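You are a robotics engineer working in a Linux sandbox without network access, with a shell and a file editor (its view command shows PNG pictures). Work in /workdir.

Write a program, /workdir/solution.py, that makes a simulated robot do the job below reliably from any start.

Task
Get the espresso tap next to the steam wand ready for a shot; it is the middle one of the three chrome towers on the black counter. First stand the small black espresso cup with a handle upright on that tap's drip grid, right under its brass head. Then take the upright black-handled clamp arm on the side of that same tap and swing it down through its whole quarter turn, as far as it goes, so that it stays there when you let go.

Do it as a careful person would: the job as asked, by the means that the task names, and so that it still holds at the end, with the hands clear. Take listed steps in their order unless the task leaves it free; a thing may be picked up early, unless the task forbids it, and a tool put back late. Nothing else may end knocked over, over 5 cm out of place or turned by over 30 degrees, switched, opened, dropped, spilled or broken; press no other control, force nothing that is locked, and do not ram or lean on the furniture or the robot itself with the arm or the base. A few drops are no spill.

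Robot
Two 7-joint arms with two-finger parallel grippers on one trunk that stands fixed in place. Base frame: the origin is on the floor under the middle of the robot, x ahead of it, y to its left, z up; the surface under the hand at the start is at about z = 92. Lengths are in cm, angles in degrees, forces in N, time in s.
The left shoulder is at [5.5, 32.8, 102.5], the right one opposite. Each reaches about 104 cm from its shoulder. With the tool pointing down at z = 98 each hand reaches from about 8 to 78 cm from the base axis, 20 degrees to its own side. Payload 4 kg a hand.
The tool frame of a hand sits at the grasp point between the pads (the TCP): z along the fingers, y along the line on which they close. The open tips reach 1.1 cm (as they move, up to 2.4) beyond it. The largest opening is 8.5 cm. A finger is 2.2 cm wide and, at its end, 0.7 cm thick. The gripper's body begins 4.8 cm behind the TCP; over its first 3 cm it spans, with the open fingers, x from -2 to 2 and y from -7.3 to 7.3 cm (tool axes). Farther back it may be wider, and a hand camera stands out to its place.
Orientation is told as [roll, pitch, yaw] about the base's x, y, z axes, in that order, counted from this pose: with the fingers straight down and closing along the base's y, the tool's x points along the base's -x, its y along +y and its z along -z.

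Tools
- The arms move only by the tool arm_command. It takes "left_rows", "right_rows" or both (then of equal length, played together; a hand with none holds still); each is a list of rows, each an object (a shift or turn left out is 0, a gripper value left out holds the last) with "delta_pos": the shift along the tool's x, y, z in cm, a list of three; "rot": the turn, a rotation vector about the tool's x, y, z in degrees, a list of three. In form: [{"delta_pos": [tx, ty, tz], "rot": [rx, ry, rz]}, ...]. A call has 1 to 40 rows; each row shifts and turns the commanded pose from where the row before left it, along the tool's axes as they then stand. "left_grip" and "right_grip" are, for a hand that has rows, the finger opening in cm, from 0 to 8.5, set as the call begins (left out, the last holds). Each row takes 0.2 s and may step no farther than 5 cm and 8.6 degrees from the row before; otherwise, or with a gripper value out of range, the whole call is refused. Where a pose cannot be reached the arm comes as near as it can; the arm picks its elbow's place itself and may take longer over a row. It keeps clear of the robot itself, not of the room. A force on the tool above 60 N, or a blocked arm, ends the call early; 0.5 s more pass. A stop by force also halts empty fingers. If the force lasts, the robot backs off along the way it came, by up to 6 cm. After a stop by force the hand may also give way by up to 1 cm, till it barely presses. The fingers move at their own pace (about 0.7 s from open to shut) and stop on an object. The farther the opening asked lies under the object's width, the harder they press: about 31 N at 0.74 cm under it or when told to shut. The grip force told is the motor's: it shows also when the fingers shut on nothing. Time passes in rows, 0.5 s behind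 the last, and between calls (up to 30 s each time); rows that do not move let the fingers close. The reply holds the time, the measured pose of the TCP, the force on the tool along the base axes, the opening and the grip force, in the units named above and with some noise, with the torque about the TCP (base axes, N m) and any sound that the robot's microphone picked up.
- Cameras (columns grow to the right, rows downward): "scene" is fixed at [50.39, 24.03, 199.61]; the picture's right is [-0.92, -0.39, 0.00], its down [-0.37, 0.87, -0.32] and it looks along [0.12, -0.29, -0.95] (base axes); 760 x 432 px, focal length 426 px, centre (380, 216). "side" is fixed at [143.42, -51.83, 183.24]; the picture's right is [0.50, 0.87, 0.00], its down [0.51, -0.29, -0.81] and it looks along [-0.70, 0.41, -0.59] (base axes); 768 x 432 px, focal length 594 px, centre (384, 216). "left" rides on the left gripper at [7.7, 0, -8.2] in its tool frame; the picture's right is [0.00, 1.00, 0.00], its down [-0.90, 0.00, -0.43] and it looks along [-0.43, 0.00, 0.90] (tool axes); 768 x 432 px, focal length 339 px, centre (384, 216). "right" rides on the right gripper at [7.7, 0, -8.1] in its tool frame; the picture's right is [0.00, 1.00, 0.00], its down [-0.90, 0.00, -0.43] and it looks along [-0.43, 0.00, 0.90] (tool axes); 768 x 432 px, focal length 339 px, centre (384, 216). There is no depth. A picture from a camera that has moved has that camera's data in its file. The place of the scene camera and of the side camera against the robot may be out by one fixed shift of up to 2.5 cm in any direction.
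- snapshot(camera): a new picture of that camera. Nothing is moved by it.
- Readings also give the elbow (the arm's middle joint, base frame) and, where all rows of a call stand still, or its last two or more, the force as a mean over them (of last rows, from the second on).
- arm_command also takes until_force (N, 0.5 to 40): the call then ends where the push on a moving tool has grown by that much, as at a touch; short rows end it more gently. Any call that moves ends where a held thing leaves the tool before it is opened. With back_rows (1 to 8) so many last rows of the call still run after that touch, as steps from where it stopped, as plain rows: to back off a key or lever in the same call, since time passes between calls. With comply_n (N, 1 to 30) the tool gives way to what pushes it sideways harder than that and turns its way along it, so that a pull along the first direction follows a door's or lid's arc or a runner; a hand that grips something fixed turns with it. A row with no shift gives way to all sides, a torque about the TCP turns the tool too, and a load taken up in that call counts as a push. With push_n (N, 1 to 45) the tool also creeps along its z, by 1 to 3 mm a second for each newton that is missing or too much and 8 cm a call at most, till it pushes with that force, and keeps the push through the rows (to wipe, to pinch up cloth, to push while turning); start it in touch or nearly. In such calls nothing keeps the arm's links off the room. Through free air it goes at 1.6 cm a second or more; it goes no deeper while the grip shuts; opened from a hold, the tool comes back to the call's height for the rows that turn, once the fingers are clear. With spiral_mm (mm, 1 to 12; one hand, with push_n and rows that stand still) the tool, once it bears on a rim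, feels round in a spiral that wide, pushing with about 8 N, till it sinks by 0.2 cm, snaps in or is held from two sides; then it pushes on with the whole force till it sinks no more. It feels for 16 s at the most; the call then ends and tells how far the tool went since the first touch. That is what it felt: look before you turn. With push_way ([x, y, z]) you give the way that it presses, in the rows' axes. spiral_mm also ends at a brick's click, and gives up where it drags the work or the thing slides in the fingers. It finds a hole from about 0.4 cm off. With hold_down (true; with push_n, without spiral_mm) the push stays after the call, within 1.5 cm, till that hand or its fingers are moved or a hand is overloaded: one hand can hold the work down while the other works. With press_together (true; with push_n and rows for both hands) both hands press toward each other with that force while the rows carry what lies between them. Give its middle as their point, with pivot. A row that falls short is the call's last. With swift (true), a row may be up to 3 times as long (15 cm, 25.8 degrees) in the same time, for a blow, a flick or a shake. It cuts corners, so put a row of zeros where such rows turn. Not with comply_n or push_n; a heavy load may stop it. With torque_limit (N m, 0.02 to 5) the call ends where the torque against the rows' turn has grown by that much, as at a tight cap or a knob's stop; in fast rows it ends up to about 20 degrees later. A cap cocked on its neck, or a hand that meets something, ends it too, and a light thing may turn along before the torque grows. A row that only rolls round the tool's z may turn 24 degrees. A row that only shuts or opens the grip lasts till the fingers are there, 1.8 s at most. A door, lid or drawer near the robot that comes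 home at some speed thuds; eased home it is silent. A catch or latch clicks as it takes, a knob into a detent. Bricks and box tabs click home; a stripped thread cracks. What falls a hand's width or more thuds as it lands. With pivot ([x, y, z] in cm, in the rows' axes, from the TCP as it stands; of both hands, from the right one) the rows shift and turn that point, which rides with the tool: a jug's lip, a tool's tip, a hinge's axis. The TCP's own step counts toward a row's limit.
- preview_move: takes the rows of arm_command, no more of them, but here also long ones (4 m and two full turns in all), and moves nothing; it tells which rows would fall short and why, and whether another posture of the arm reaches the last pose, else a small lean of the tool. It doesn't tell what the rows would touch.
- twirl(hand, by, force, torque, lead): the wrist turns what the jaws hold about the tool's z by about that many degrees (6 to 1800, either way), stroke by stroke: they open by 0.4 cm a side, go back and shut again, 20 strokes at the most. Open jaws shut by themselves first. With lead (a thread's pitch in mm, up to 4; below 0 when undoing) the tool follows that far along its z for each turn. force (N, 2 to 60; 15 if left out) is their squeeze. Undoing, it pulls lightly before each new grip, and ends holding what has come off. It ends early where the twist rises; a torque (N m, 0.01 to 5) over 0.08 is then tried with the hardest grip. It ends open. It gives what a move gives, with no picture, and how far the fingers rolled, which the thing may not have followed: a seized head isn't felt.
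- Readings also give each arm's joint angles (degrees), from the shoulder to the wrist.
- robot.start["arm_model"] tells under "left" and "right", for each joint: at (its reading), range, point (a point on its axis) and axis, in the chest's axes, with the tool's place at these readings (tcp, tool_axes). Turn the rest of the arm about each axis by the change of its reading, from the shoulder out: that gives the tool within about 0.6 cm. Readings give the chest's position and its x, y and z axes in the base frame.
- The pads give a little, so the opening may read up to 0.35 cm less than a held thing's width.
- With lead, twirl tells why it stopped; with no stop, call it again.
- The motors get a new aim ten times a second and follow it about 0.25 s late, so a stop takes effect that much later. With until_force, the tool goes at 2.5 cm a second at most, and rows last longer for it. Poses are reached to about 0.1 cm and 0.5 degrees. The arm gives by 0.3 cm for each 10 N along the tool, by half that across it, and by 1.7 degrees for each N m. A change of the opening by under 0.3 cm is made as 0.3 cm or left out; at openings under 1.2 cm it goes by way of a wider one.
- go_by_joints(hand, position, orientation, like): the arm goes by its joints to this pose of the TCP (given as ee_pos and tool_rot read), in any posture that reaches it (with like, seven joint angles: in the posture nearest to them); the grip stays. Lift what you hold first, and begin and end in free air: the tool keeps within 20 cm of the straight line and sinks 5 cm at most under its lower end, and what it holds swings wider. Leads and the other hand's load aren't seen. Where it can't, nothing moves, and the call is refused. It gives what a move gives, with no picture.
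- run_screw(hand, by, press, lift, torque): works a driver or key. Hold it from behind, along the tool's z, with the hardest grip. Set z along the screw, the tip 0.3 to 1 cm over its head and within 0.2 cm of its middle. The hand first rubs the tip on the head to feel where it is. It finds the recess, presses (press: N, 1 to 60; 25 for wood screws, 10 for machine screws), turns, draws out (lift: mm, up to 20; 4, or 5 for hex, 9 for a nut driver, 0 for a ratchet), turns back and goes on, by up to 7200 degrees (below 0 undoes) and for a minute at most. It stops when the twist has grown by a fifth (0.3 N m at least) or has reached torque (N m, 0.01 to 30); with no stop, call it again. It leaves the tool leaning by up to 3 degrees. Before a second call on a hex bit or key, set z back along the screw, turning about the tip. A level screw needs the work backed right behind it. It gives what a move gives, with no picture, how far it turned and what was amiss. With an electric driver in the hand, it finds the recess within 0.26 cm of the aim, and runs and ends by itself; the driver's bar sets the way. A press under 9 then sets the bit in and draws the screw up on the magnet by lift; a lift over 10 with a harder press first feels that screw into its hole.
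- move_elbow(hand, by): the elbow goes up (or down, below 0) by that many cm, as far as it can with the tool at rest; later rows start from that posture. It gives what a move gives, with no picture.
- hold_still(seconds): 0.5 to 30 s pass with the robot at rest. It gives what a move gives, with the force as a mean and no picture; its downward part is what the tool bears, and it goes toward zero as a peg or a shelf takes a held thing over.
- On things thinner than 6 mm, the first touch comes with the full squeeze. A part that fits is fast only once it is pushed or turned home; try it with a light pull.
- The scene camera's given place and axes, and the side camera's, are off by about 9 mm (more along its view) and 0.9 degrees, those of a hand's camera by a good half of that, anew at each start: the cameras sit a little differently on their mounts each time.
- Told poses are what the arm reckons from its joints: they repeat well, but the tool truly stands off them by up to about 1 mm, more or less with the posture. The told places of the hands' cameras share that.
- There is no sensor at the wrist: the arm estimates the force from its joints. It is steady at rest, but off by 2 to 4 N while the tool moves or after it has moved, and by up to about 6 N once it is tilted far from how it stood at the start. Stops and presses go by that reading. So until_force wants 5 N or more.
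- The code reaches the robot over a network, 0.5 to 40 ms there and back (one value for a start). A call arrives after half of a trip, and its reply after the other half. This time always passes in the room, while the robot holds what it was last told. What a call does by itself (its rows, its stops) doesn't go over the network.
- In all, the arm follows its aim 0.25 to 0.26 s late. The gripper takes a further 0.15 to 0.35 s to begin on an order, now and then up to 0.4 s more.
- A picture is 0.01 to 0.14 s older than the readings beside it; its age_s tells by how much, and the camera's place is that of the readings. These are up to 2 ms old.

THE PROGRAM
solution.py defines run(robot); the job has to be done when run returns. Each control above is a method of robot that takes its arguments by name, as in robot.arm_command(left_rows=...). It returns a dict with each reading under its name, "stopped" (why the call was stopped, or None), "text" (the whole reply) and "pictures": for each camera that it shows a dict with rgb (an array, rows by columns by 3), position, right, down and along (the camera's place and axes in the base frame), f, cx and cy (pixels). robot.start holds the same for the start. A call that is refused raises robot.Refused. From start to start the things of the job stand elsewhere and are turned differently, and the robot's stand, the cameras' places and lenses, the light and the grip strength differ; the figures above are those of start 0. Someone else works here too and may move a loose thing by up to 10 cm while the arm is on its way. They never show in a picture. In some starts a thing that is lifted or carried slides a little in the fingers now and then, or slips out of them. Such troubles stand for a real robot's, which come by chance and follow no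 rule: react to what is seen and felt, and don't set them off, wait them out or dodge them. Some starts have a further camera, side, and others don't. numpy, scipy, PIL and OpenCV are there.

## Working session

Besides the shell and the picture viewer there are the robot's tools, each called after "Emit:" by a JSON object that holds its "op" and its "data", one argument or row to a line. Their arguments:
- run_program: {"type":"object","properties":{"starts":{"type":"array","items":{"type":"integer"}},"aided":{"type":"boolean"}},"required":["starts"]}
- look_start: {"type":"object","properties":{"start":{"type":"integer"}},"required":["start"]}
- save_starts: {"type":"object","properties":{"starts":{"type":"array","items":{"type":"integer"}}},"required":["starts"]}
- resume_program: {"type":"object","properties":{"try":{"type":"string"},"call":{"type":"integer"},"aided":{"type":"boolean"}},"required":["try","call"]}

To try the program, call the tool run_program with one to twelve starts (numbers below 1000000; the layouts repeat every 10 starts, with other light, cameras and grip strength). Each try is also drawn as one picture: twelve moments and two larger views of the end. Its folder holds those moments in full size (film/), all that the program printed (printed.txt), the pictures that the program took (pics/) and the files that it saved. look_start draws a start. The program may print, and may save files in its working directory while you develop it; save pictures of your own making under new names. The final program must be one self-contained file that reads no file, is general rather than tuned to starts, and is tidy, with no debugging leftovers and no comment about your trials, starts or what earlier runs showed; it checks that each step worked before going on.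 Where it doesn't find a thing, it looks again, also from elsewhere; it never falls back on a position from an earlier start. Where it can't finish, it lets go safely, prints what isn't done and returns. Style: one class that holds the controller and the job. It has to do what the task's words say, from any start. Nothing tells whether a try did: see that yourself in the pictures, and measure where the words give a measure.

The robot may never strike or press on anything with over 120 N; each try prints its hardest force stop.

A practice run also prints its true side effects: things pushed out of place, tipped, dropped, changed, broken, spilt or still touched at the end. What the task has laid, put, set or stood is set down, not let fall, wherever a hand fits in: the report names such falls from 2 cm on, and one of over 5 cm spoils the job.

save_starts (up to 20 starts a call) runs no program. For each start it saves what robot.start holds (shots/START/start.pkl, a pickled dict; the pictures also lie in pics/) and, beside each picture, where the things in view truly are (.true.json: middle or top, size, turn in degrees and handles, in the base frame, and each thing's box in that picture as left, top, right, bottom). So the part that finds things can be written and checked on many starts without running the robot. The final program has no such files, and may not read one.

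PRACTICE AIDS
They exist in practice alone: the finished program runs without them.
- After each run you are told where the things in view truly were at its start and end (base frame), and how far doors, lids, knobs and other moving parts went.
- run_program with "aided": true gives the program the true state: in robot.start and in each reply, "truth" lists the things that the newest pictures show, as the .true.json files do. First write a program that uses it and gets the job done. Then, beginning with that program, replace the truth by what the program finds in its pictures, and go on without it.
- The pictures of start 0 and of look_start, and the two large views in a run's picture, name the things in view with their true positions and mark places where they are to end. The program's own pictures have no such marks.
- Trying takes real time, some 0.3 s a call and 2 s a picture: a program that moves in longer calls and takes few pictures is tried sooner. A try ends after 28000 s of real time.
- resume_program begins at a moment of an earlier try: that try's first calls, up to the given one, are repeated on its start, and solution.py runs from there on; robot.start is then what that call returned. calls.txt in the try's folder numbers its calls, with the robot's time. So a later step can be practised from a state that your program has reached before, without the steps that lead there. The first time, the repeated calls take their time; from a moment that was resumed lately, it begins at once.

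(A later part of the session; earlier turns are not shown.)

```bash
cd /workdir; cat core.py
```

```text
"""Stand the espresso cup under the middle tap, then swing that tap's clamp arm down.

Lengths are in cm and angles in degrees. All planning is done in the bar frame: its origin
lies on the middle tap's drip grid right under the brass head, x points to the towers, z up.
"""
from itertools import product
from types import SimpleNamespace

import cv2
import numpy as np
from scipy.interpolate import CubicSpline
from scipy.optimize import least_squares
from scipy.spatial.transform import Rotation

HANDS = ("left", "right")
DOWN = np.diag([-1.0, 1.0, -1.0])  # the tool's axes at roll = pitch = yaw = 0
OPEN = 8.5
LENS = (7.7, 0.0, -8.2)  # the hand camera's place in the tool frame

# The espresso bar.
GRID_HEIGHT = 92.3
GRIDS = ((-2.0, 32.0), (-2.0, 0.0), (-2.0, -19.5))
RIB_PITCH = 13 / 12
LEVER_PIVOT = np.array([1.0, -6.2, 24.2])
LEVER_LEAN, LEVER_TRAVEL = 12.0, 85.0
LEVER_LENGTH, LEVER_HOLD = 9.5, 7.7

# The cup, and how it is held.
CUP_RADIUS, CUP_HEIGHT, CUP_HANDLE = 3.1, 5.55, 5.5
LINING_RADIUS, LINING_HEIGHT = 2.85, 5.35
HANDLE_LINE = ((2.9, 4.37), (3.6, 4.5), (4.4, 4.4), (4.85, 3.9), (4.95, 3.3), (4.65, 2.6), (4.0, 2.0),
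               (3.2, 1.65), (2.5, 1.6))  # radius and height along the middle of the handle's tube
DIRECTIONS = np.arange(0, 360, 3.0)
HOLD_DIPS = (9, 3, 20, 15, 30)
FULL_HOLDS, TIP_HOLDS = (0.2, 0.6, 1.0, 1.4), (1.9, 2.4)  # how far beyond the TCP the cup's axis lies
LIFT = 1.1
UNDER_HEAD = 1.2  # how far off the head's axis the cup may stand at the most

# The cup when it lies on its side.
CUP_WALL = np.array([(0, 1.8), (1.75, 2.67), (CUP_HEIGHT, CUP_RADIUS)])  # height and radius
LYING_TILT, LYING_MIDDLE = 82, 2.75
LYING_BALLS = ((-0.6, 0, 0, 2.9), (1.6, 0, 0.2, 3.1), (0.4, 3.8, -1.6, 1.2), (0.4, -3.8, -1.6, 1.2))
FREE_SPOTS = ((-17, 19), (-22, 22), (-28, 22), (-23, 33), (-28, 8))  # on the bare counter before the taps


def tap_solids(y):
    return [
        (-4.6, 3.9, y + 2.2, y + 5.1, 11.7, 12.3, 0), (-4.6, 3.9, y - 5.1, y - 2.2, 11.7, 12.3, 0),  # rails
        (-2.2, 3.9, y - 5.2, y + 5.2, 11.7, 22.5, 0),  # fork
        (0, 0, y, y, 17.2, 28.5, 4.6), (0, 0, y, y, 28, 30.6, 1.3),  # head
        (-10.6, 0, y - 1.2, y + 1.2, 28.7, 31.1, 0),  # paddle
        (-0.1, 2.1, y - 7.2, y, 23.1, 25.3, 0),  # hub of the clamp arm
        (0, 16, y - 2.5, y + 2.5, 20, 27, 0), (16.5, 16.5, y, y, 0, 32, 5.5),  # tower
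        (-5.8, -5.8, y + 12, y + 12, 0, 2.6, 1.6),  # dial
    ]


# Solids are (x from, x to, y from, y to, z from, z to, radius added all round in x and y).
SOLIDS = tap_solids(0) + tap_solids(32) + [
    (1, 3, 25.8, 25.8, 24, 34, 0.9),  # the other tap's clamp arm
    (0, 0, 0, 0, 12.2, 15.4, 3.7), (-16.3, 0, -1.35, 1.35, 12.5, 15.2, 0),  # portafilter
    (0, 0, -19.5, -19.5, 9, 39.5, 1.9), (0, 16, -20.5, -19.5, 14, 32, 3.5),  # steam wand and tower
    (-5.8, -5.8, -31.5, -31.5, 0, 2.6, 1.6),  # steam dial
    (-14, -11, -46.5, -44, 0, 10, 5), (-35, 40, -90, -52, 0, 8, 0),  # jug, saucers
    (-50, 40, 59, 200, 0, 75, 0),  # where the grinder may be
    (-50, 10, 49, 58, 0, 3, 0), (-24, 20, 51, 58, 0, 9, 0),  # where spare portafilter and tamper may be
]


class Unfinished(Exception):
    """A step could not be done."""


def turn(axis, angle):
    return Rotation.from_euler(axis, angle, degrees=True).as_matrix()


def unit(vector):
    return vector / np.linalg.norm(vector, axis=-1, keepdims=True)


def heading(angle):
    angle = np.radians(angle)
    return np.stack([np.cos(angle), np.sin(angle), 0 * angle], -1)


def wrap(angle):
    return (angle + 180) % 360 - 180


def aim(yaw, dip):
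    """Tool axes with the fingers pointing to yaw, dip below level, and the camera on top."""
    return turn("z", yaw) @ turn("y", dip) @ np.array([[0.0, 0, 1], [0, -1, 0], [1, 0, 0]])


def route(poses, step=1.5, swing=3.0):
    """Places and axes of the tool in small steps along straight legs through these poses."""
    places, axes = [poses[0][0]], [poses[0][1]]
    for (p0, r0), (p1, r1) in zip(poses, poses[1:]):
        spin = Rotation.from_matrix(r0.T @ r1).as_rotvec(degrees=True)
        count = int(max(np.linalg.norm(p1 - p0) / step, np.linalg.norm(spin) / swing)) + 1
        share = np.arange(1, count + 1)[:, None] / count
        places += list(p0 + share * (p1 - p0))
        axes += list(r0 @ Rotation.from_rotvec(share * spin, degrees=True).as_matrix())
    return np.array(places), np.array(axes)


def shifted(pose, back=0.0, up=0.0):
    """The pose drawn back along its fingers and raised."""
    return pose[0] - back * pose[1][:, 2] + (0, 0, up), pose[1]


def fingertip(opening):
    """How far the tips reach beyond the TCP."""
    return 2.4 - 5.7 + np.sqrt(5.7 ** 2 - (opening / 2 - 0.55) ** 2)


def hand_balls(opening):
    """Balls (x, y, z, radius in the tool frame) that fill gripper, cameras and wrist."""
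    half, tip = opening / 2, fingertip(opening)
    outer = np.linspace((half + 2.4, tip - 5), (5.3 + 0.11 * opening, -6.1 - 0.31 * opening), 5)
    inner = np.linspace((half + 0.8, tip - 4.5), (1.3, -7.7), 4)
    balls = []
    for a, b in product((-1, 1), repeat=2):
        balls += [(0.6 * a, b * (half + 0.55), tip - z, 0.55) for z in (0.5, 1.5, 2.5, 3.5)]
        balls += [(0.75 * a, b * y, z, 0.75) for y, z in outer]
        balls += [(1.3 * a, b * y, z, 0.7) for y, z in inner]
    balls += [(0, y, z, 2.0) for y, z in ((0, -6.9), (-2, -8), (2, -8))]
    balls += [(x, y, z, 0.8) for x, y, _ in 4.5 * heading(np.arange(0, 360, 22.5)) for z in (-9, -11.5)]
    balls += [(0, 0, z, 3.85) for z in np.arange(-13, -31, -2.4)]
    balls += [(x, y, z, 0.75) for y in (-0.7, 0.7)
              for x, z in ((8.3, -9.05), (6.95, -9.65), (8.9, -10.3), (7.5, -10.9))]
    balls += [(5, 0, -11.5, 0.8)]
    balls += [(6, y, z, 1.55) for y in np.linspace(-3.1, 3.1, 5) for z in (-14.3, -15.7)]
    return np.array(balls)


def lever_axis(angle):
    """The direction from the pivot along the clamp arm when it is swung down by this angle."""
    return turn("y", LEVER_LEAN - angle)[:, 2]


def project(camera, points):
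    local = (points - camera.place) @ camera.axes
    return camera.middle + camera.f * local[..., :2] / np.maximum(local[..., 2:], 1e-3)


def sample(camera, points):
    """Brightness at points (rows by columns by 3), and whether each is in the picture."""
    pixels = (project(camera, points) - 0.5).clip(-9, 9999).astype(np.float32)
    seen = ((pixels > 0) & (pixels < np.array(camera.grey.shape[::-1]) - 1)).all(-1)
    return cv2.remap(camera.grey, pixels[..., 0], pixels[..., 1], cv2.INTER_LINEAR) * seen, seen


def sheet(middle, half, cell, height=0.0):
    """A level raster of points; rows run with x and columns with y."""
    xs, ys = (m + cell * np.arange(-round(h / cell), round(h / cell) + 1) for m, h in zip(middle, half))
    return np.stack(np.meshgrid(xs, ys, [height], indexing="ij"), -1)[:, :, 0]


def grid_pattern(points):
    """The brightness that the drip grids should have at these points."""
    shade = np.full(points.shape[:2], 55.0, np.float32)
    for x, y in GRIDS:
        u, v = abs(points[..., 0] - x), abs(points[..., 1] - y)
        slot = (u > 0.4) & (u < 7.8) & (v < 6.4) & (abs(v % RIB_PITCH - RIB_PITCH / 2) < 0.265)
        shade[(u < 8.5) & (v < 6.8) & ~slot] = 200
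    return shade


def ribs(image, cell, contrast):
    """1 on bright ribs that run with x and are spaced like those of a drip grid, else 0."""
    image = cv2.blur(image, (1, 7))
    half = round(RIB_PITCH / 2 / cell)
    beside = np.maximum(np.roll(image, half, 1), np.roll(image, -half, 1))
    return np.clip((image - beside) / (image + 20) / contrast - 0.3, 0, 1)


class Barista:
    """The controller and the job."""

    def __init__(self, robot):
        self.robot = robot
        self.readings = robot.start
        self.arms = {hand: self.read_arm(hand) for hand in HANDS}
        self.bar = np.array([0.0, 0.0, GRID_HEIGHT, 0.0])  # x, y, z and yaw in the base frame
        self.mounts = {hand: np.zeros(6) for hand in HANDS}
        self.views = []
        self.solids = np.array(SOLIDS, float)
        self.hand = None
        self.cup = None
        self.misses = []  # cameras of the latest pictures that show no upright cup
        self.seat = None  # where the held cup's foot is in the tool frame
        self.lever_angle = 0.0

    # ---- Kinematics ----

    def read_arm(self, hand):
        model = self.readings["arm_model"][hand]
        chest, origin = np.array(self.readings["chest axes"]).T, np.array(self.readings["chest position"])
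        axes = unit(np.array(model["axis"]) @ chest.T)
        return SimpleNamespace(
            at=np.array(model["at"]), limits=np.array(model["range"]).T, axes=axes,
            cross=np.cross(np.eye(3), axes[:, None]), points=np.array(model["point"]) @ chest.T + origin,
            tcp=chest @ model["tcp"] + origin,
            tool=Rotation.from_matrix(chest @ np.array(model["tool_axes"]).T).as_matrix())

    def joints(self, hand):
        return np.array(self.readings[f"{hand}_joint angles"])

    def opening(self, hand):
        return self.readings[f"{hand}_opening"]

    def pose(self, hand):
        back = turn("z", -self.bar[3])
        return (back @ (self.readings[f"{hand}_ee_pos"] - self.bar[:3]),
                back @ turn("xyz", self.readings[f"{hand}_tool_rot"]) @ DOWN)

    def forward(self, hand, postures):
        """Tool places, tool axes, joint places and joint axes for rows of joint angles."""
        arm, count = self.arms[hand], len(postures)
        rotation = np.tile(turn("z", -self.bar[3]), (count, 1, 1))
        shift = -rotation @ self.bar[:3]
        angles = np.radians(postures - arm.at)[:, :, None, None]
        steps = np.eye(3) + np.sin(angles) * arm.cross + (1 - np.cos(angles)) * (arm.cross @ arm.cross)
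        points, axes = np.empty((2, count, 7, 3))
        for i in range(7):
            points[:, i], axes[:, i] = rotation @ arm.points[i] + shift, rotation @ arm.axes[i]
            rotation = rotation @ steps[:, i]
            shift = points[:, i] - rotation @ arm.points[i]
        return rotation @ arm.tcp + shift, rotation @ arm.tool, points, axes

    def inverse(self, hand, postures, pose, rounds, fixed=()):
        """Bring postures to a pose by the least joint motion, as the arm does; also their misses."""
        low, high = self.arms[hand].limits
        for _ in range(rounds):
            place, tool, points, axes = self.forward(hand, postures)
            miss = np.c_[pose[0] - place, 30 * Rotation.from_matrix(pose[1] @ tool.swapaxes(1, 2)).as_rotvec()]
            slopes = np.concatenate([np.cross(axes, place[:, None] - points), 30 * axes], 2)
            slopes[:, list(fixed)] = 0
            change = np.degrees(slopes @ np.linalg.solve(
                slopes.swapaxes(1, 2) @ slopes + np.eye(6), miss[..., None]))[..., 0]
            change /= np.maximum(1, abs(change).max(1, keepdims=True) / 20)
            postures = np.clip(postures + change, low + 2.5, high - 2.5)
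        return postures, np.linalg.norm(miss, axis=1)

    def postures(self, hand, pose):
        """Postures with a raised elbow that reach a pose, the most natural first."""
        wrist = shifted(pose, back=31)[0] - self.forward(hand, self.joints(hand)[None])[2][0, 1]
        if not 25.5 < np.linalg.norm(wrist) < 72:
            return np.empty((0, 7))
        base = (np.degrees(np.arctan2(wrist[1], wrist[0])) + self.bar[3]) * self.arms[hand].axes[0, 2]
        seeds = np.array([(base, 40, swivel, 100, 0, -50, 0) for swivel in (0, 20, -20, 45, -45)], float)
        found, miss = self.inverse(hand, seeds, pose, 25, fixed=[2])
        return found[miss < 0.05]

    # ---- Clearance ----

    def gap(self, middles, radii, solids=()):
        """For each row of balls, their least distance from the counter and what stands on it."""
        solids = np.vstack([self.solids, *solids])
        low, high, rounding = solids[:, 0:6:2], solids[:, 1:6:2], solids[:, 6]
        every = middles.reshape(-1, 3)
        near = ((low - 16 < every.max(0)) & (high + 16 > every.min(0))).all(1)
        out = np.maximum(low[near] - middles[..., None, :], middles[..., None, :] - high[near]).clip(0)
        flat = (np.hypot(out[..., 0], out[..., 1]) - rounding[near]).clip(0)
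        distance = np.minimum(np.hypot(flat, out[..., 2]).min(-1, initial=99), middles[..., 2] + 0.3)
        return (distance - radii).min(-1)

    def loose_solids(self, cup=True, lever=True):
        """The cup where it was last seen and the clamp arm as it now stands."""
        solids = []
        if cup and self.cup is not None and self.seat is None:
            x, y, _ = self.cup.place
            solids.append((x, x, y, y, 0, CUP_HEIGHT, CUP_HANDLE))
        if lever:
            for reach in (3, 5, 7, 9):
                x, y, z = LEVER_PIVOT + reach * lever_axis(self.lever_angle)
                solids.append((x, x, y, y, z - 1, z + 1, 1))
        return solids

    def hand_gaps(self, path, opening, solids=(), load=()):
        balls = np.vstack([hand_balls(opening), *load])
        return self.gap(path[0][:, None] + balls[:, :3] @ path[1].swapaxes(1, 2), balls[:, 3], solids)

    def arm_balls(self, hand, postures):
        """Balls along upper arm, forearm and hand."""
        place, _, points, _ = self.forward(hand, postures)
        ends = points[:, 1], points[:, 3], points[:, 5], place
        middles = [a + (b - a) * s for a, b in zip(ends, ends[1:]) for s in np.arange(1, 7) / 6]
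        return np.stack(middles, 1), np.array([4.8] * 5 + [6.0] + [4.2] * 5 + [5.2] + [4.5] * 2 + [8.0] * 4)

    def arm_gaps(self, hand, postures):
        """Least distance of the links from the room, and of the whole arm from the parked one."""
        middles, radii = self.arm_balls(hand, postures)
        other = HANDS[hand == "left"]
        theirs, their_radii = self.arm_balls(other, self.arms[other].at[None])
        between = np.linalg.norm(middles[:, :, None] - theirs[0], axis=-1) - radii[:, None] - their_radii
        return np.minimum(self.gap(middles[:, 2:12], radii[2:12]), between.min((1, 2)))

    def hidden(self, hand, place):
        """Whether part of the bar stands between a hand's camera and the rim of a cup at this place."""
        tcp, axes = self.pose(hand)
        rim = place + (0, 0, LINING_HEIGHT) + LINING_RADIUS * heading(np.arange(0, 360, 30.0))
        return self.gap(np.linspace(tcp + axes @ LENS, rim, 40).reshape(1, -1, 3), 0.1)[0] < 0

    def rehearse(self, hand, postures, path):
        """Those postures from which the arm follows a path freely."""
        starts, trail = postures, []
        for pose in zip(*path):
            if not len(starts):
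                return starts
            postures, miss = self.inverse(hand, postures, pose, 3)
            good = (miss < 0.15) & (abs(postures[:, 5]) > 12) & (postures[:, 3] > 15)
            starts, postures = starts[good], postures[good]
            trail = [earlier[good] for earlier in trail] + [postures]
        return starts[np.array([self.arm_gaps(hand, own).min() > 1.2 for own in np.stack(trail, 1)], bool)]

    # ---- Planning ----

    @staticmethod
    def cup_pose(place, yaw, dip, depth, up=0.0):
        """The tool's pose, as low as its body allows, with a cup at this place depth beyond the TCP."""
        height = max(4.4, 5.77 - 0.15 * dip)
        return shifted((np.array([place[0], place[1], height]), aim(yaw, dip)), depth, up)

    @staticmethod
    def approach(grasp):
        """The poses from free air to a grasp on the cup."""
        return [shifted(grasp, 12, 3.5), shifted(grasp, 6.5, 0.5), grasp]

    def handle_room(self, yaw, depth):
        """The room to expect between the hand and the cup's handle, by all that was seen of it."""
        odds = np.exp((self.cup.votes - self.cup.votes.max()) / 0.25)
        along, across, _ = heading(abs(wrap(DIRECTIONS - yaw))).T
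        beyond = along * CUP_RADIUS - across * (fingertip(2 * CUP_RADIUS) - depth) - 0.5
        between = np.minimum(OPEN / 2 - 0.4 - across * CUP_HANDLE, 5.1 + depth + along * CUP_HANDLE)
        return odds @ np.where(along > 0, beyond, between).clip(-1, 0.7) / odds.sum()

    def grasps(self, dip, depths):
        """Ways to take the cup from the side, as (yaw, depth), the roomiest first."""
        rated = []
        for yaw, depth in product(range(-70, 75, 5), depths):
            path = route(self.approach(self.cup_pose(self.cup.place, yaw, dip, depth)))
            gap = self.hand_gaps(path, OPEN, self.loose_solids(cup=False)).min()
            if gap > (0.42 if depth in FULL_HOLDS else 0.3):
                rated.append((min(gap, 1.0) + self.handle_room(yaw, depth) - 0.5 * depth - abs(yaw - 20) / 400,
                              yaw, depth))
        return [way[1:] for way in sorted(rated, reverse=True)]

    def carries(self, yaw, dip, depth):
        """Low paths for the held cup: out, along the front and in under the head; lastly only out."""
        place, home = self.cup.place, (0, 0)
        tcp, axes = self.cup_pose(place, yaw, dip, depth)
        handle = 3.9 * heading(DIRECTIONS[self.cup.votes.argmax()])
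        load = [(*(place + part + (0, 0, 3.3) - tcp) @ axes, radius) for part, radius in ((0, 3.3), (handle, 1.6))]
        solids = self.loose_solids(cup=False)

        def at(spot, facing, lift=LIFT):
            return self.cup_pose(spot, facing, dip, depth, lift)

        def gap(poses, opening=2 * CUP_RADIUS, held=load):
            return min(1.0, self.hand_gaps(route(poses), opening, solids, held).min())

        def way_out(spot, facing, lane, lifts, slants):
            back = max(0, spot[0] - lane)
            return max(([at(spot, facing, lift), at((spot[0] - back, spot[1] - back * slant), facing, max(lift, LIFT))]
                        for lift, slant in product(lifts, np.tan(np.radians(slants)))), key=gap)

        slants = np.array([0.7, 0.35, 1, 0])
        exits = {lane: way_out(place, yaw, lane, (LIFT, 0.6 * LIFT), [*yaw * slants, 20, 40]) for lane in (-15, -18)}
        exits = {lane: leave for lane, leave in exits.items() if gap(leave) > 0.4}
        rated = []
        for facing in (-35, 35, 45, 55) if exits and depth in FULL_HOLDS else ():
            free = gap(self.approach(at(home, facing, 0)), OPEN, ())
            if np.linalg.norm(place) < 20:
                poses = max(([at(place, yaw, lift), at(home, facing)] for lift in (LIFT, 0.6 * LIFT)), key=gap)
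                rated.append((min(free, gap(poses)), abs(facing - yaw) / 400, poses))
            for lane, leave in exits.items():
                enter = way_out(home, facing, lane, (LIFT,), facing * slants)[::-1]
                least = min(free, gap(leave), gap(enter))
                x, y, _ = (leave[1][0] + enter[0][0]) / 2
                for bend in (0, 25, -25):
                    poses = leave + [at((min(x, lane), y), (yaw + facing) / 2 + bend)] + enter
                    rated.append((least, abs(facing - yaw) / 400 + (abs(bend) - lane) / 100, poses))
        for least, _, poses in sorted(rated, key=lambda way: way[1] - way[0]):
            if least > 0.4 and (len(poses) == 2 or gap(poses[1:4]) > 0.7):
                yield poses
        for lane in (-14, place[0] - 3.5, place[0] - 2)[depth in TIP_HOLDS:] if place[0] > -10 else ():
            poses = way_out(place, yaw, lane, (LIFT, 0.6 * LIFT, 3.3), [*yaw * slants, 20, 40, -20])
            standing = np.r_[poses[1][0][:2], tcp[2]], axes
            poses.append(shifted(standing, up=LIFT))
            if min(gap(poses), gap(self.approach(standing), OPEN, ())) > 0.3:
                yield poses

    def plan_cup(self, hand):
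        """A grasp from which this arm can also carry the cup, with the postures to begin in."""
        for depths, dip in product((FULL_HOLDS, TIP_HOLDS), HOLD_DIPS):
            out_of_reach = set()
            for yaw, depth in self.grasps(dip, depths):
                if yaw in out_of_reach:
                    continue
                approach = self.approach(self.cup_pose(self.cup.place, yaw, dip, depth))
                starts = self.rehearse(hand, self.postures(hand, approach[0]), route(approach))
                if not len(starts):
                    out_of_reach.add(yaw)
                    continue
                for poses in self.carries(yaw, dip, depth):
                    retreat = self.approach(shifted(poses[-1], up=-LIFT))[::-1]
                    able = self.rehearse(hand, starts, route(approach + poses + retreat, 2.5, 5))
                    if len(able):
                        return SimpleNamespace(yaw=yaw, hold=(dip, depth), carry=poses, postures=able)
                    out_of_reach.add(yaw)
        return None

    def transfers(self, hand, cup, upright):
        """Ways to bring a cup that lies on its side to a free spot, upright or still lying."""
        solids, middle = self.loose_solids(cup=False), cup.place + (0, 0, LYING_MIDDLE)
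        parts = [(middle + turn("z", cup.facing) @ part[:3], part[3]) for part in LYING_BALLS]
        holds = [(cup.facing, 0, dip) for dip in (108, 120)] if upright else [
            (yaw, short, dip) for short, off, dip in sorted(
                product((0, 1.2, 2), range(-40, 41, 8), (35, 28, 22, 15, 50, 10)), key=lambda h: 14 * h[0] + abs(h[1]))
            for yaw in wrap(cup.facing + off + np.arange(0, 360, 90)) if abs(yaw) < 70]
        for yaw, short, dip in holds:
            height = max(3.3, 5.6 - 0.15 * dip)
            grasp = shifted((cup.place + (0, 0, height) - short * heading(yaw), aim(yaw, dip)), 1)
            come = [shifted(grasp, 8, 1), grasp]
            if self.hand_gaps(route(come), OPEN, solids).min() < 0.3:
                continue
            starts = self.rehearse(hand, self.postures(hand, come[0]), route(come))
            load = [(*(part - grasp[0]) @ grasp[1], radius) for part, radius in parts]

            def gap(poses):
                return min(0.8, self.hand_gaps(route(poses), 6.5, solids, load).min())

            back = max(0, cup.place[0] + 15)
            leave = max(([shifted(grasp, up=lift), (grasp[0] + (-back, -back * slant, lift), grasp[1])]
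                         for lift, slant in product((LIFT, 3.3), (0, 0.4, -0.4, 0.9))), key=gap)
            for spot, facing in product(FREE_SPOTS, (0, 30, -30, 60)) if len(starts) and gap(leave) > 0.3 else ():
                level, lean = (CUP_HEIGHT / 2, dip - LYING_TILT) if upright else (height, dip)
                goal = shifted(((*spot, level) - short * heading(facing), aim(facing, lean)), 1)
                carry = leave + [shifted(goal, up=1.6)]
                if gap(carry) > 0.3:
                    able = self.rehearse(hand, starts, route(come + carry + [goal, shifted(goal, 8, 1)], 2.5, 5))
                    if len(able):
                        yield SimpleNamespace(grasp=grasp, carry=carry, postures=able, upright=upright,
                                              place=np.array([*spot, 0]), facing=cup.facing + facing - yaw)

    def plan_righting(self, hand):
        """How this arm can stand the lying cup up, or else lay it down where it can."""
        def righting(cup):
            return next(self.transfers(hand, cup, True), None)

        return righting(self.cup) or next(filter(righting, self.transfers(hand, self.cup, False)), None)

    @staticmethod
    def lever_pose(angle, yaw, dip, follow):
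        """The pose that holds the clamp arm at this angle; the hand follows a share of its turn."""
        along = lever_axis(angle)
        fingers = turn("y", -follow * angle) @ aim(yaw, dip)[:, 2]
        closing = unit(np.cross(fingers, along))
        return LEVER_PIVOT + LEVER_HOLD * along - 0.7 * fingers, np.c_[np.cross(closing, fingers), closing, fingers]

    def plan_lever(self, hand):
        """How this arm can hold the clamp arm through its swing, turning with it as far as it can."""
        solids = self.loose_solids(lever=False)
        for follow, yaw, dip in product((0.7, 0.55, 0.4, 0.2), (25, 35, 18), (40, 30, 50, 20)):
            swing = [self.lever_pose(a, yaw, dip, follow) for a in np.linspace(self.lever_angle, LEVER_TRAVEL + 5, 16)]
            come, leave = [shifted(swing[0], 9), swing[0]], [swing[-1], shifted(swing[-1], 9)]
            if min(self.hand_gaps(route(poses), opening, solids).min()
                   for poses, opening in ((come, 4.5), (swing, 1.5), (leave, 3.5))) > 0.8:
                able = self.rehearse(hand, self.postures(hand, come[0]), route(come + swing + leave, 2.5, 7))
                if len(able):
                    return SimpleNamespace(hold=(yaw, dip, follow), postures=able)
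        return None
```

```bash
cd /workdir; cat rest.py
```

```text
    # ---- Seeing ----

    def camera(self, picture, correction=np.zeros(6), bar=None):
        """A picture's camera in the bar frame, shifted and turned by a correction in its own axes."""
        bar = self.bar if bar is None else bar
        back = turn("z", -bar[3])
        axes = back @ np.column_stack([picture["right"], picture["down"], picture["along"]])
        if "grey" not in picture:
            picture["grey"] = picture["rgb"].astype(np.float32).mean(2)
        return SimpleNamespace(
            place=back @ (picture["position"] - bar[:3]) + axes @ correction[:3],
            axes=axes @ Rotation.from_rotvec(correction[3:], degrees=True).as_matrix(),
            f=picture["f"], middle=np.array([picture["cx"], picture["cy"]]), grey=picture["grey"])

    def spot_bar(self, picture):
        """Rough place of the bar from the three ribbed patches of its drip grids, with a score."""
        cell = RIB_PITCH / 6
        points = sheet((70, 0), (50, 125), cell)
        image, seen = sample(self.camera(picture, bar=np.array([0, 0, GRID_HEIGHT, 0])), points)
        ribbed = cv2.blur(ribs(image, cell, 0.06) * seen, (6, 6))
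        ribbed = np.minimum(ribbed, np.minimum(np.roll(ribbed, 6, 1), np.roll(ribbed, -6, 1)))
        ribbed = np.clip(5 * ribbed[::4, ::4], 0, 1).astype(np.float32)
        ribbed[::8, ::8] += 0.1  # keeps the correlation defined where the picture is blank
        window, best = sheet((-2, 6), (24, 42), 4 * cell), (0, None)
        for yaw in range(-20, 21, 2):
            x, y, _ = np.moveaxis(window @ turn("z", yaw), -1, 0)
            patches = sum((abs(x - gx) < 7.8) & (abs(y - gy) < 5.6) for gx, gy in GRIDS).astype(np.float32)
            _, score, _, (j, i) = cv2.minMaxLoc(cv2.matchTemplate(ribbed, patches, cv2.TM_CCOEFF_NORMED))
            if score > best[0]:
                best = score, np.r_[(points[4 * i, 4 * j] - window[0, 0])[:2], GRID_HEIGHT, yaw]
        return best

    @staticmethod
    def match_grid(camera, middle, half, reach, offset=(0, 0, 0), whole=False):
        """How far a patch of the grid pattern appears from its place, and how well it fits."""
        cell = RIB_PITCH / 12
        points, margin = sheet(middle, half, cell), round(reach / cell)
        wanted = sum(grid_pattern(points + (a, b, 0)) for a, b in product((-cell / 4, cell / 4), repeat=2)) / 4
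        wanted = cv2.GaussianBlur(wanted, (0, 0), 1.3)
        wide = sheet(middle, cell * (np.array(points.shape[:2]) // 2 + margin), cell)
        image, seen = sample(camera, wide + offset)
        if seen[margin:-margin, margin:-margin].mean() < (0.5 if whole else 0.99):
            return np.zeros(3), 0.0
        if whole:
            image, wanted = ribs(image, cell, 0.12), ribs(wanted, cell, 0.12)
            image[::8, ::8] += 0.1
        fit = cv2.matchTemplate(image, wanted, cv2.TM_CCOEFF_NORMED)
        _, score, _, (j, i) = cv2.minMaxLoc(fit)
        if not (0 < i < 2 * margin and 0 < j < 2 * margin):
            return np.zeros(3), 0.0
        di, dj = ((a - c) / (2 * (a - 2 * b + c) - 1e-9) for a, b, c in (fit[i - 1:i + 2, j], fit[i, j - 1:j + 2]))
        return np.array([i + di - margin, j + dj - margin, 0]) * cell + offset, score

    def grid_marks(self, camera, grids=GRIDS, offset=(0, 0, 0)):
        """Points of the drip grids, the pixels at which they are seen, and how well all of them fit."""
        marks = SimpleNamespace(points=[], pixels=[], score=0.0)
        for grid, dx, dy in product(grids, (-7, 0, 7), (-5, 0, 5)):
            point = np.array([grid[0] + dx, grid[1] + dy, 0])
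            shift, fit = self.match_grid(camera, point[:2], (2.0, 2.2), 0.5, offset)
            if fit > 0.7:
                marks.points.append(point)
                marks.pixels.append(project(camera, point + shift))
                marks.score += fit - 0.6
        return marks

    def adjust(self, hand, picture, marks):
        """Fit the bar's place, both cameras' mounts and each view's own small error to old and new marks."""
        new = SimpleNamespace(hand=hand, picture=picture, own=np.zeros(6), **vars(marks))
        views = self.views[:3] + self.views[3:][-5:] + [new]

        def unpack(values):
            return values[:4], dict(zip(HANDS, values[4:16].reshape(2, 6))), values[16:].reshape(-1, 6)

        def errors(values):
            bar, mounts, own = unpack(values)
            seen = [project(self.camera(view.picture, mounts[view.hand] + extra, bar), view.points) - view.pixels
                    for view, extra in zip(views, own)]
            return np.concatenate([(bar[2:3] - GRID_HEIGHT) / 0.2, values[4:16] / 0.6, values[16:] / 0.1,
                                   np.concatenate(seen).ravel() / 0.3])

        guess = np.concatenate([self.bar, *self.mounts.values(), *(view.own for view in views)])
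        fit = least_squares(errors, guess, loss="soft_l1", f_scale=2.0, max_nfev=25, ftol=1e-4)
        bar, mounts, own = unpack(fit.x)
        pixel_error = 0.3 * np.sqrt(np.mean(fit.fun[-2 * len(marks.points):] ** 2))
        return SimpleNamespace(
            bar=bar, mounts=mounts, views=views, own=own, camera=self.camera(picture, mounts[hand] + own[-1], bar),
            sound=pixel_error < 0.8 and abs(mounts[hand]).max() < 3 and abs(own[-1]).max() < 0.5)

    def first_guesses(self, hand, picture):
        """Cameras that fit one grid each; a partly covered grid may match some ribs too far."""
        def matches(camera):
            return [self.match_grid(camera, grid, (9.5, 8.5), 4 if self.views else 8, whole=True) for grid in GRIDS]

        changes = product((0, -0.7, 0.7, -1.4, 1.4), (0,) if self.views else np.arange(-6, 6.1, 1.5))
        camera = max((self.camera(picture, self.mounts[hand], self.bar + (0, 0, *change)) for change in changes),
                     key=lambda tried: sum(score for _, score in matches(tried)))
        for grid, (offset, score) in zip(GRIDS, matches(camera)):
            marks = self.grid_marks(camera, [grid], offset)
            if score > 0.35 and len(marks.points) > 3:
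                yield self.adjust(hand, picture, marks).camera

    def picture(self, camera):
        return dict(self.robot.snapshot(camera=camera)["pictures"][camera])

    def look(self, hand):
        """Take a picture and refine bar and mount by the grids in it; gives its true camera, if known."""
        picture = self.picture(hand)
        known = sum(view.hand == hand for view in self.views)
        camera = self.camera(picture, self.mounts[hand]) if known else None
        guesses = [camera] if known else []
        guesses += self.first_guesses(hand, picture) if known < 3 else []
        marks = max(map(self.grid_marks, guesses), key=lambda found: found.score, default=None)
        if marks and len(marks.points) > (3 if known > 2 else 8):
            fit = self.adjust(hand, picture, marks)
            if fit.sound:
                camera, self.bar, self.mounts = fit.camera, fit.bar, fit.mounts
                self.views.append(fit.views[-1])
                for view, own in zip(fit.views, fit.own):
                    view.own = own
        return camera

    @staticmethod
    def fit_lining(camera, guess):
        """How well the cup's white inside fits near a guess (0 if not at all), and its middle in space."""
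        rays, radii = heading(np.arange(0, 360, 6.0)), np.arange(1.8, 4.0, 0.04)
        middle, radius = np.array(guess, float), LINING_RADIUS
        for width in (0.8, 0.35):
            image, seen = sample(camera, middle + rays[:, None] * radii[:, None])
            drop = -np.gradient(cv2.GaussianBlur(image, (9, 1), 1.5), axis=1) * (abs(radii - radius) < width)
            sharp = seen.all(1) & (drop.max(1) > 0.02 * np.median(image[:, 0]))
            if sharp.sum() < 30:
                return 0, None
            edge = (middle + rays * radii[drop.argmax(1), None])[sharp, :2]
            fit = least_squares(lambda v: np.linalg.norm(edge - v[:2], axis=1) - v[2],
                                [*middle[:2], radius], loss="cauchy", f_scale=0.06)
            middle[:2], radius = fit.x[:2], fit.x[2]
        on_circle = (abs(fit.fun) < 0.15).sum()
        if on_circle < 34 or not 2.2 < radius < 3.6:
            return 0, None
        middle = camera.place + (middle - camera.place) * LINING_RADIUS / radius
        toward = np.degrees(np.arctan2(*(camera.place - middle)[1::-1]))
        inside, _ = sample(camera, middle + rays[:, None] * np.linspace(0.3, 2.3, 6)[:, None])
        wall, _ = sample(camera, middle + 2.9 * heading(toward + np.linspace(-50, 50, 11))[:, None]
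                         - np.outer((1, 1.6, 2.2, 2.8), (0, 0, 1)))
        white = np.median(inside)
        if np.median(wall) > (0.75 if on_circle > 44 else 0.42) * white or np.percentile(inside, 15) < 0.65 * white:
            return 0, None
        return on_circle, middle

    def find_cup(self, camera):
        """Where the cup stands upright in a picture, or None."""
        points = sheet((-10, 17), (26, 34), 0.15, LINING_HEIGHT)
        image, seen = sample(camera, points)
        shade = np.log(image + 15)
        radius = np.linalg.norm(sheet((0, 0), (3.4, 3.4), 0.15), axis=-1)

        def mean(values, mask):
            return cv2.filter2D(values.astype(np.float32), -1, mask / mask.sum())

        inside = mean(shade, radius < 2.5)
        spread = np.sqrt((mean(shade ** 2, radius < 2.5) - inside ** 2).clip(0))
        score = (inside - mean(shade, (radius > 3) & (radius < 3.4)) - spread) * (mean(seen, radius < 3.4) > 0.9)
        best, place = 0, None
        for _ in range(14):
            _, peak, _, (j, i) = cv2.minMaxLoc(score)
            score[max(0, i - 15):i + 15, max(0, j - 15):j + 15] = 0
            fit, middle = self.fit_lining(camera, points[i, j]) if peak > 0.1 else (0, None)
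            if fit > best:
                scale = (camera.place[2] - LINING_HEIGHT) / (camera.place[2] - middle[2])
                foot = (camera.place + (middle - camera.place) * scale) * (1, 1, 0)
                if 0.94 < scale < 1.08 and self.gap(foot[None, None] + (0, 0, 1), 0.5)[0] > 0:
                    best, place = fit, foot
        return place

    @staticmethod
    def handle_votes(camera, place):
        """For each direction, how well the picture's edges run along a handle that points there."""
        line = CubicSpline(np.linspace(0, 1, len(HANDLE_LINE)), HANDLE_LINE)(np.linspace(0, 1, 25))
        tube = place + heading(DIRECTIONS)[:, None] * line[:, :1] + line[:, 1:] * (0, 0, 1)
        sight = (tube - place)[..., None, :] + unit(camera.place - tube)[..., None, :] * np.arange(0.2, 9, 0.3)[:, None]
        body = np.interp(sight[..., 2], (0, 2, CUP_HEIGHT), (2.1, 2.8, CUP_RADIUS), right=0)
        visible = (np.hypot(sight[..., 0], sight[..., 1]) > body).all(-1)
        scale = camera.f / np.linalg.norm(place + (0, 0, 3) - camera.place)
        slopes = np.gradient(scale * cv2.GaussianBlur(np.log(camera.grey + 20), (0, 0), max(0.6, 0.05 * scale)))
        pixels = project(camera, tube) - 0.5
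        steps = np.gradient(pixels, axis=1)
        along = unit(steps)
        across = along[..., ::-1] * (1, -1)
        fit = 0
        for side in (-1, 1):
            spots = (pixels + side * scale * np.linspace(0.1, 0.45, 4)[:, None, None, None] * across).astype(np.float32)
            slope = np.array([np.dstack([cv2.remap(s.astype(np.float32), spot, None, cv2.INTER_LINEAR)
                                         for s in slopes[::-1]]) for spot in spots])
            crosswise, lengthwise = (((slope * way).sum(-1) ** 2).mean(0) for way in (across, along))
            fit = fit + (crosswise - lengthwise) / (crosswise + lengthwise + 0.06) / 2
        return ((fit - 0.4) * np.linalg.norm(steps, axis=-1) / scale * visible).sum(1)

    def watch_cup(self, hand):
        """Take a picture and note the cup's place and the signs of its handle; True if it is seen."""
        camera = self.look(hand)
        place = None if camera is None else self.find_cup(camera)
        if place is None:
            self.misses += [camera] if camera else []
            return False
        votes = self.handle_votes(camera, place)
        if self.cup is not None and np.linalg.norm(place - self.cup.place) < 0.7:
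            votes = votes + self.cup.votes
        self.cup = SimpleNamespace(place=place, votes=votes)
        return True

    @staticmethod
    def sharp_edges(camera, place):
        """A picture's lone sharp edges, each as the cosine and sine of twice its direction."""
        scale = camera.f / np.linalg.norm(camera.place - place)
        down, right = np.gradient(cv2.GaussianBlur(np.log(camera.grey + 20), (0, 0), 1))
        edges = np.dstack([down ** 2 - right ** 2, -2 * down * right]) / (down ** 2 + right ** 2 + 1.5e-4)[..., None]
        return cv2.GaussianBlur(edges, (0, 0), 0.08 * scale) - cv2.GaussianBlur(edges, (0, 0), 0.5 * scale)

    @staticmethod
    def outline_fit(camera, edges, poses):
        """For lying cups at poses (x, y, facing), how well edges run along the outline and the near end."""
        axes = turn("z", poses[:, 2:]) @ turn("y", LYING_TILT)
        feet = poses * (1, 1, 0) + (0, 0, LYING_MIDDLE) - CUP_HEIGHT / 2 * axes[..., 2]

        def pixels(points):
            return (project(camera, feet[:, None] + points @ axes.swapaxes(1, 2)) - 0.5).astype(np.float32)

        ring = heading(np.linspace(0, 360, 17))
        wall = pixels(np.vstack([radius * ring + (0, 0, height) for height, radius in CUP_WALL]))
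        outline = np.take_along_axis(wall, (ring[:, :2] @ wall.swapaxes(1, 2)).argmax(2)[..., None], 1)
        x, y, z = ((camera.place - feet)[:, None] @ axes).T.swapaxes(1, 2)
        height, radius = CUP_WALL[np.where(z > CUP_HEIGHT / 2, -1, 0)].T.swapaxes(1, 2)[..., None]
        end = pixels(radius * heading(np.degrees(np.arctan2(y, x)) + np.linspace(-75, 75, 7)) + height * (0, 0, 1))
        fit = 0
        for line, weight in ((outline, 0.75), (end, 0.25)):
            steps = np.diff(line, axis=1)
            found = sum(cv2.remap(edges, (line[:, :-1] + share * steps).clip(-9, 9999), None, cv2.INTER_LINEAR)
                        for share in (0.17, 0.5, 0.83)) / 3
            steps, found = steps @ (1, 1j) + 1e-6, found @ (1, -1j)
            fit = fit + weight * (found * steps ** 2 / abs(steps)).real.sum(1) / abs(steps).sum(1)
        return fit

    def find_lying(self, near, reach):
        """The pose near a place at which a cup on its side fits the latest pictures best, and that fit."""
        views = [(camera, self.sharp_edges(camera, near)) for camera in self.misses]

        def fit(poses):
            return np.mean([self.outline_fit(*view, poses) for view in views], 0)

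        def refine(pose):
            for step in (0.2, 0.2, 0.1, 0.1, 0.05):
                nearby = pose + np.array(list(product((0, -step, step), repeat=3))) * (1, 1, 25)
                pose = nearby[fit(nearby).argmax()]
            return pose

        places = sheet(near[:2], (reach, reach), 0.4).reshape(-1, 3)
        places = places[self.gap(places[:, None] + (0, 0, LYING_MIDDLE), 1.0) > 0]
        poses = np.array([places + (0, 0, facing) for facing in range(0, 360, 15)])
        poses = np.array([refine(facing_alike[fit(facing_alike).argmax()]) for facing_alike in poses])
        best = poses[fit(poses).argmax()]
        return SimpleNamespace(place=best * (1, 1, 0), facing=best[2], votes=0 * DIRECTIONS, fit=fit(best[None])[0])

    def find_tamper(self):
        """Narrow the tamper's solid down to where several views show its brown handle."""
        points, count = sheet((-2, 55), (24, 4), 0.5), 0
        for view in self.views:
            camera = self.camera(view.picture, self.mounts[view.hand])
            red, _, blue = np.moveaxis(view.picture["rgb"] / view.picture["rgb"].mean((0, 1)), -1, 0)
            camera.grey = cv2.GaussianBlur((red - blue) / (red + blue + 0.2), (0, 0), 1).astype(np.float32)
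            count = count + np.all([sample(camera, points + (0, 0, z))[0] > 0.3 for z in (3.5, 6.0)], 0)
        if count.max() > 2:
            (x0, y0, _), (x1, y1, _) = (bound(points[count == count.max()], 0) for bound in (np.min, np.max))
            self.solids[-1] = x0, x1, y0, y1, 0, 9, 2.9

    def held_foot(self, hand):
        place, axes = self.pose(hand)
        return place + axes @ self.seat

    def cup_slide(self, hand, last):
        """How far the held cup is off its seat in the fingers: as last if hidden, None if not there."""
        due = self.held_foot(hand) + (0, 0, LINING_HEIGHT)
        fit, middle = self.fit_lining(self.camera(self.picture(hand), self.mounts[hand]), due)
        if fit:
            return middle - due
        return last if self.hidden(hand, self.held_foot(hand)) else None

    @staticmethod
    def find_lever(camera):
        """How far the clamp arm is swung down, by the even disc at its end; None if that isn't seen."""
        rings = heading(np.arange(0, 360, 10.0))[:, None] * np.array([0.25, 0.5, 0.68, 0.98])[:, None]
        best, found = 2.0, None
        for angle, aside in product(np.arange(-3, LEVER_TRAVEL + 4), np.linspace(-0.3, 0.3, 7)):
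            disc = LEVER_PIVOT + (rings + (0, aside, LEVER_LENGTH)) @ turn("y", LEVER_LEAN - angle).T
            image, seen = sample(camera, disc)
            shade = np.log(image + 20)
            rim = np.sqrt(abs(shade[:, 3] - shade[:, 2]).clip(0, 0.3)).mean() ** 2
            score = rim / (shade[:, :3].std() + 0.03)
            if score > best and seen.all():
                best, found = score, angle
        return found

    def watch_lever(self, hand):
        """Take a picture and note the clamp arm's angle; True if it is seen."""
        camera = self.look(hand)
        angle = None if camera is None else self.find_lever(camera)
        if angle is not None:
            self.lever_angle = angle
        return angle is not None

    # ---- Moving ----

    def follow(self, hand, poses, step=1.5, swing=3.0, start=None, **options):
        """Move the tool straight through poses; True if it got to the last without being stopped."""
        places, axes = route([start or self.pose(hand)] + list(poses), step, swing)
        rows = [{"delta_pos": ((p1 - p0) @ r0).tolist(),
                 "rot": Rotation.from_matrix(r0.T @ r1).as_rotvec(degrees=True).tolist()}
                for p0, p1, r0, r1 in zip(places, places[1:], axes, axes[1:])]
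        for first in range(0, len(rows), 40):
            self.readings = self.robot.arm_command(**{f"{hand}_rows": rows[first:first + 40]}, **options)
            if self.readings["stopped"]:
                return False
        return np.linalg.norm(self.pose(hand)[0] - places[-1]) < 0.8

    def grip(self, hand, opening):
        if abs(self.opening(hand) - opening) > 0.3:
            self.readings = self.robot.arm_command(**{f"{hand}_rows": [{}] * 4, f"{hand}_grip": opening})

    def posture_gaps(self, hand, postures):
        """For each posture, the least distance of hand and arm from everything else."""
        tool = self.forward(hand, postures)[:2]
        return np.minimum(self.hand_gaps(tool, self.opening(hand), self.loose_solids()), self.arm_gaps(hand, postures))

    def free_between(self, hand, a, b, margin):
        """Whether the arm keeps its distance, or gains it, while its joints turn evenly from a to b."""
        turned = np.linspace(0, abs(b - a).max(), int(abs(b - a).max() / 4) + 3)
        gaps = self.posture_gaps(hand, np.linspace(a, b, len(turned)))
        wanted = np.minimum(gaps[0] + turned / 25, gaps[-1] + turned[::-1] / 25)
        return (gaps > wanted.clip(1.0, margin) - 0.6).all()

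    def stops_between(self, hand, start, goal, margin):
        """The postures through which the joints can turn freely from start to goal, or None."""
        if self.free_between(hand, start, goal, margin):
            return [goal]
        raised = [(start + goal) / 2 + (0, -lean, 0, fold, 0, 0, 0) for lean, fold in product((10, 20, 35), (0, 12))]
        drawn_in = [(base, lean, 0, elbow, 0, wrist, 0) for base, lean, elbow, wrist in product(
            (goal[0], goal[0] / 2, 0), (15, -10), (100, 125), (-30, 25, 65))]
        nearby = [end + np.random.default_rng(0).normal(0, spread, (40, 7))
                  for end, spread in product((start, goal), (10, 25))]
        low, high = self.arms[hand].limits
        vias = np.vstack([raised, drawn_in, *nearby]).clip(low + 5, high - 5)
        vias = vias[(vias[:, 3] > 20) & (self.posture_gaps(hand, vias) > margin)]
        trees = [[start]], [[goal]]
        for via in sorted(vias, key=lambda via: np.linalg.norm(via - start) + np.linalg.norm(via - goal)):
            paths = []
            for tree in trees:
                nearest = min(tree, key=lambda path: np.linalg.norm(path[-1] - via))
                path = next((path + [via] for path in (tree[0], nearest)
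                             if self.free_between(hand, path[-1], via, margin)), None)
                if path:
                    tree.append(path)
                    paths.append(path)
            if len(paths) == 2:
                return paths[0][1:] + paths[1][-2::-1]
        return None

    def travel(self, hand, goals, margin=4.0):
        """Go by the joints to the first of these postures that has a free way; True if there."""
        for goal in goals:
            stops = self.stops_between(hand, self.joints(hand), goal, margin)
            if stops and all(self.swing_joints(hand, stop) for stop in stops):
                self.readings = self.robot.hold_still(seconds=0.5)
                return True
        return False

    def swing_joints(self, hand, goal):
        """Turn the joints to a posture in hops short enough to keep to the way that was checked."""
        now = self.joints(hand)
        hops = np.linspace(now, goal, int(abs(goal - now).max() / 45) + 2)[1:]
        to_base = turn("z", self.bar[3])
        for posture, place, axes in zip(hops, *self.forward(hand, hops)[:2]):
            try:
                self.readings = self.robot.go_by_joints(
                    hand=hand, position=(to_base @ place + self.bar[:3]).tolist(), like=posture.tolist(),
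                    orientation=Rotation.from_matrix(to_base @ axes @ DOWN).as_euler("xyz", degrees=True).tolist())
            except self.robot.Refused:
                return False
            if self.readings["stopped"]:
                return False
        return True

    def view_from(self, hand, target, yaw, distance, margin=3.0):
        """Bring the hand's camera to see a place on the counter from about this direction."""
        for off, farther, height in product((0, 8, -8), (0, 4, -3, 8), (10, 14, 18)):
            pose = np.array([*target[:2], height]) - (distance + farther) * heading(yaw + off), aim(yaw + off, 10)
            if self.hand_gaps((pose[0][None], pose[1][None]), OPEN, self.loose_solids())[0] > margin:
                postures = self.postures(hand, pose)
                if len(postures) and self.travel(hand, postures[self.arm_gaps(hand, postures) > margin][:2], margin):
                    return True
        return False
```

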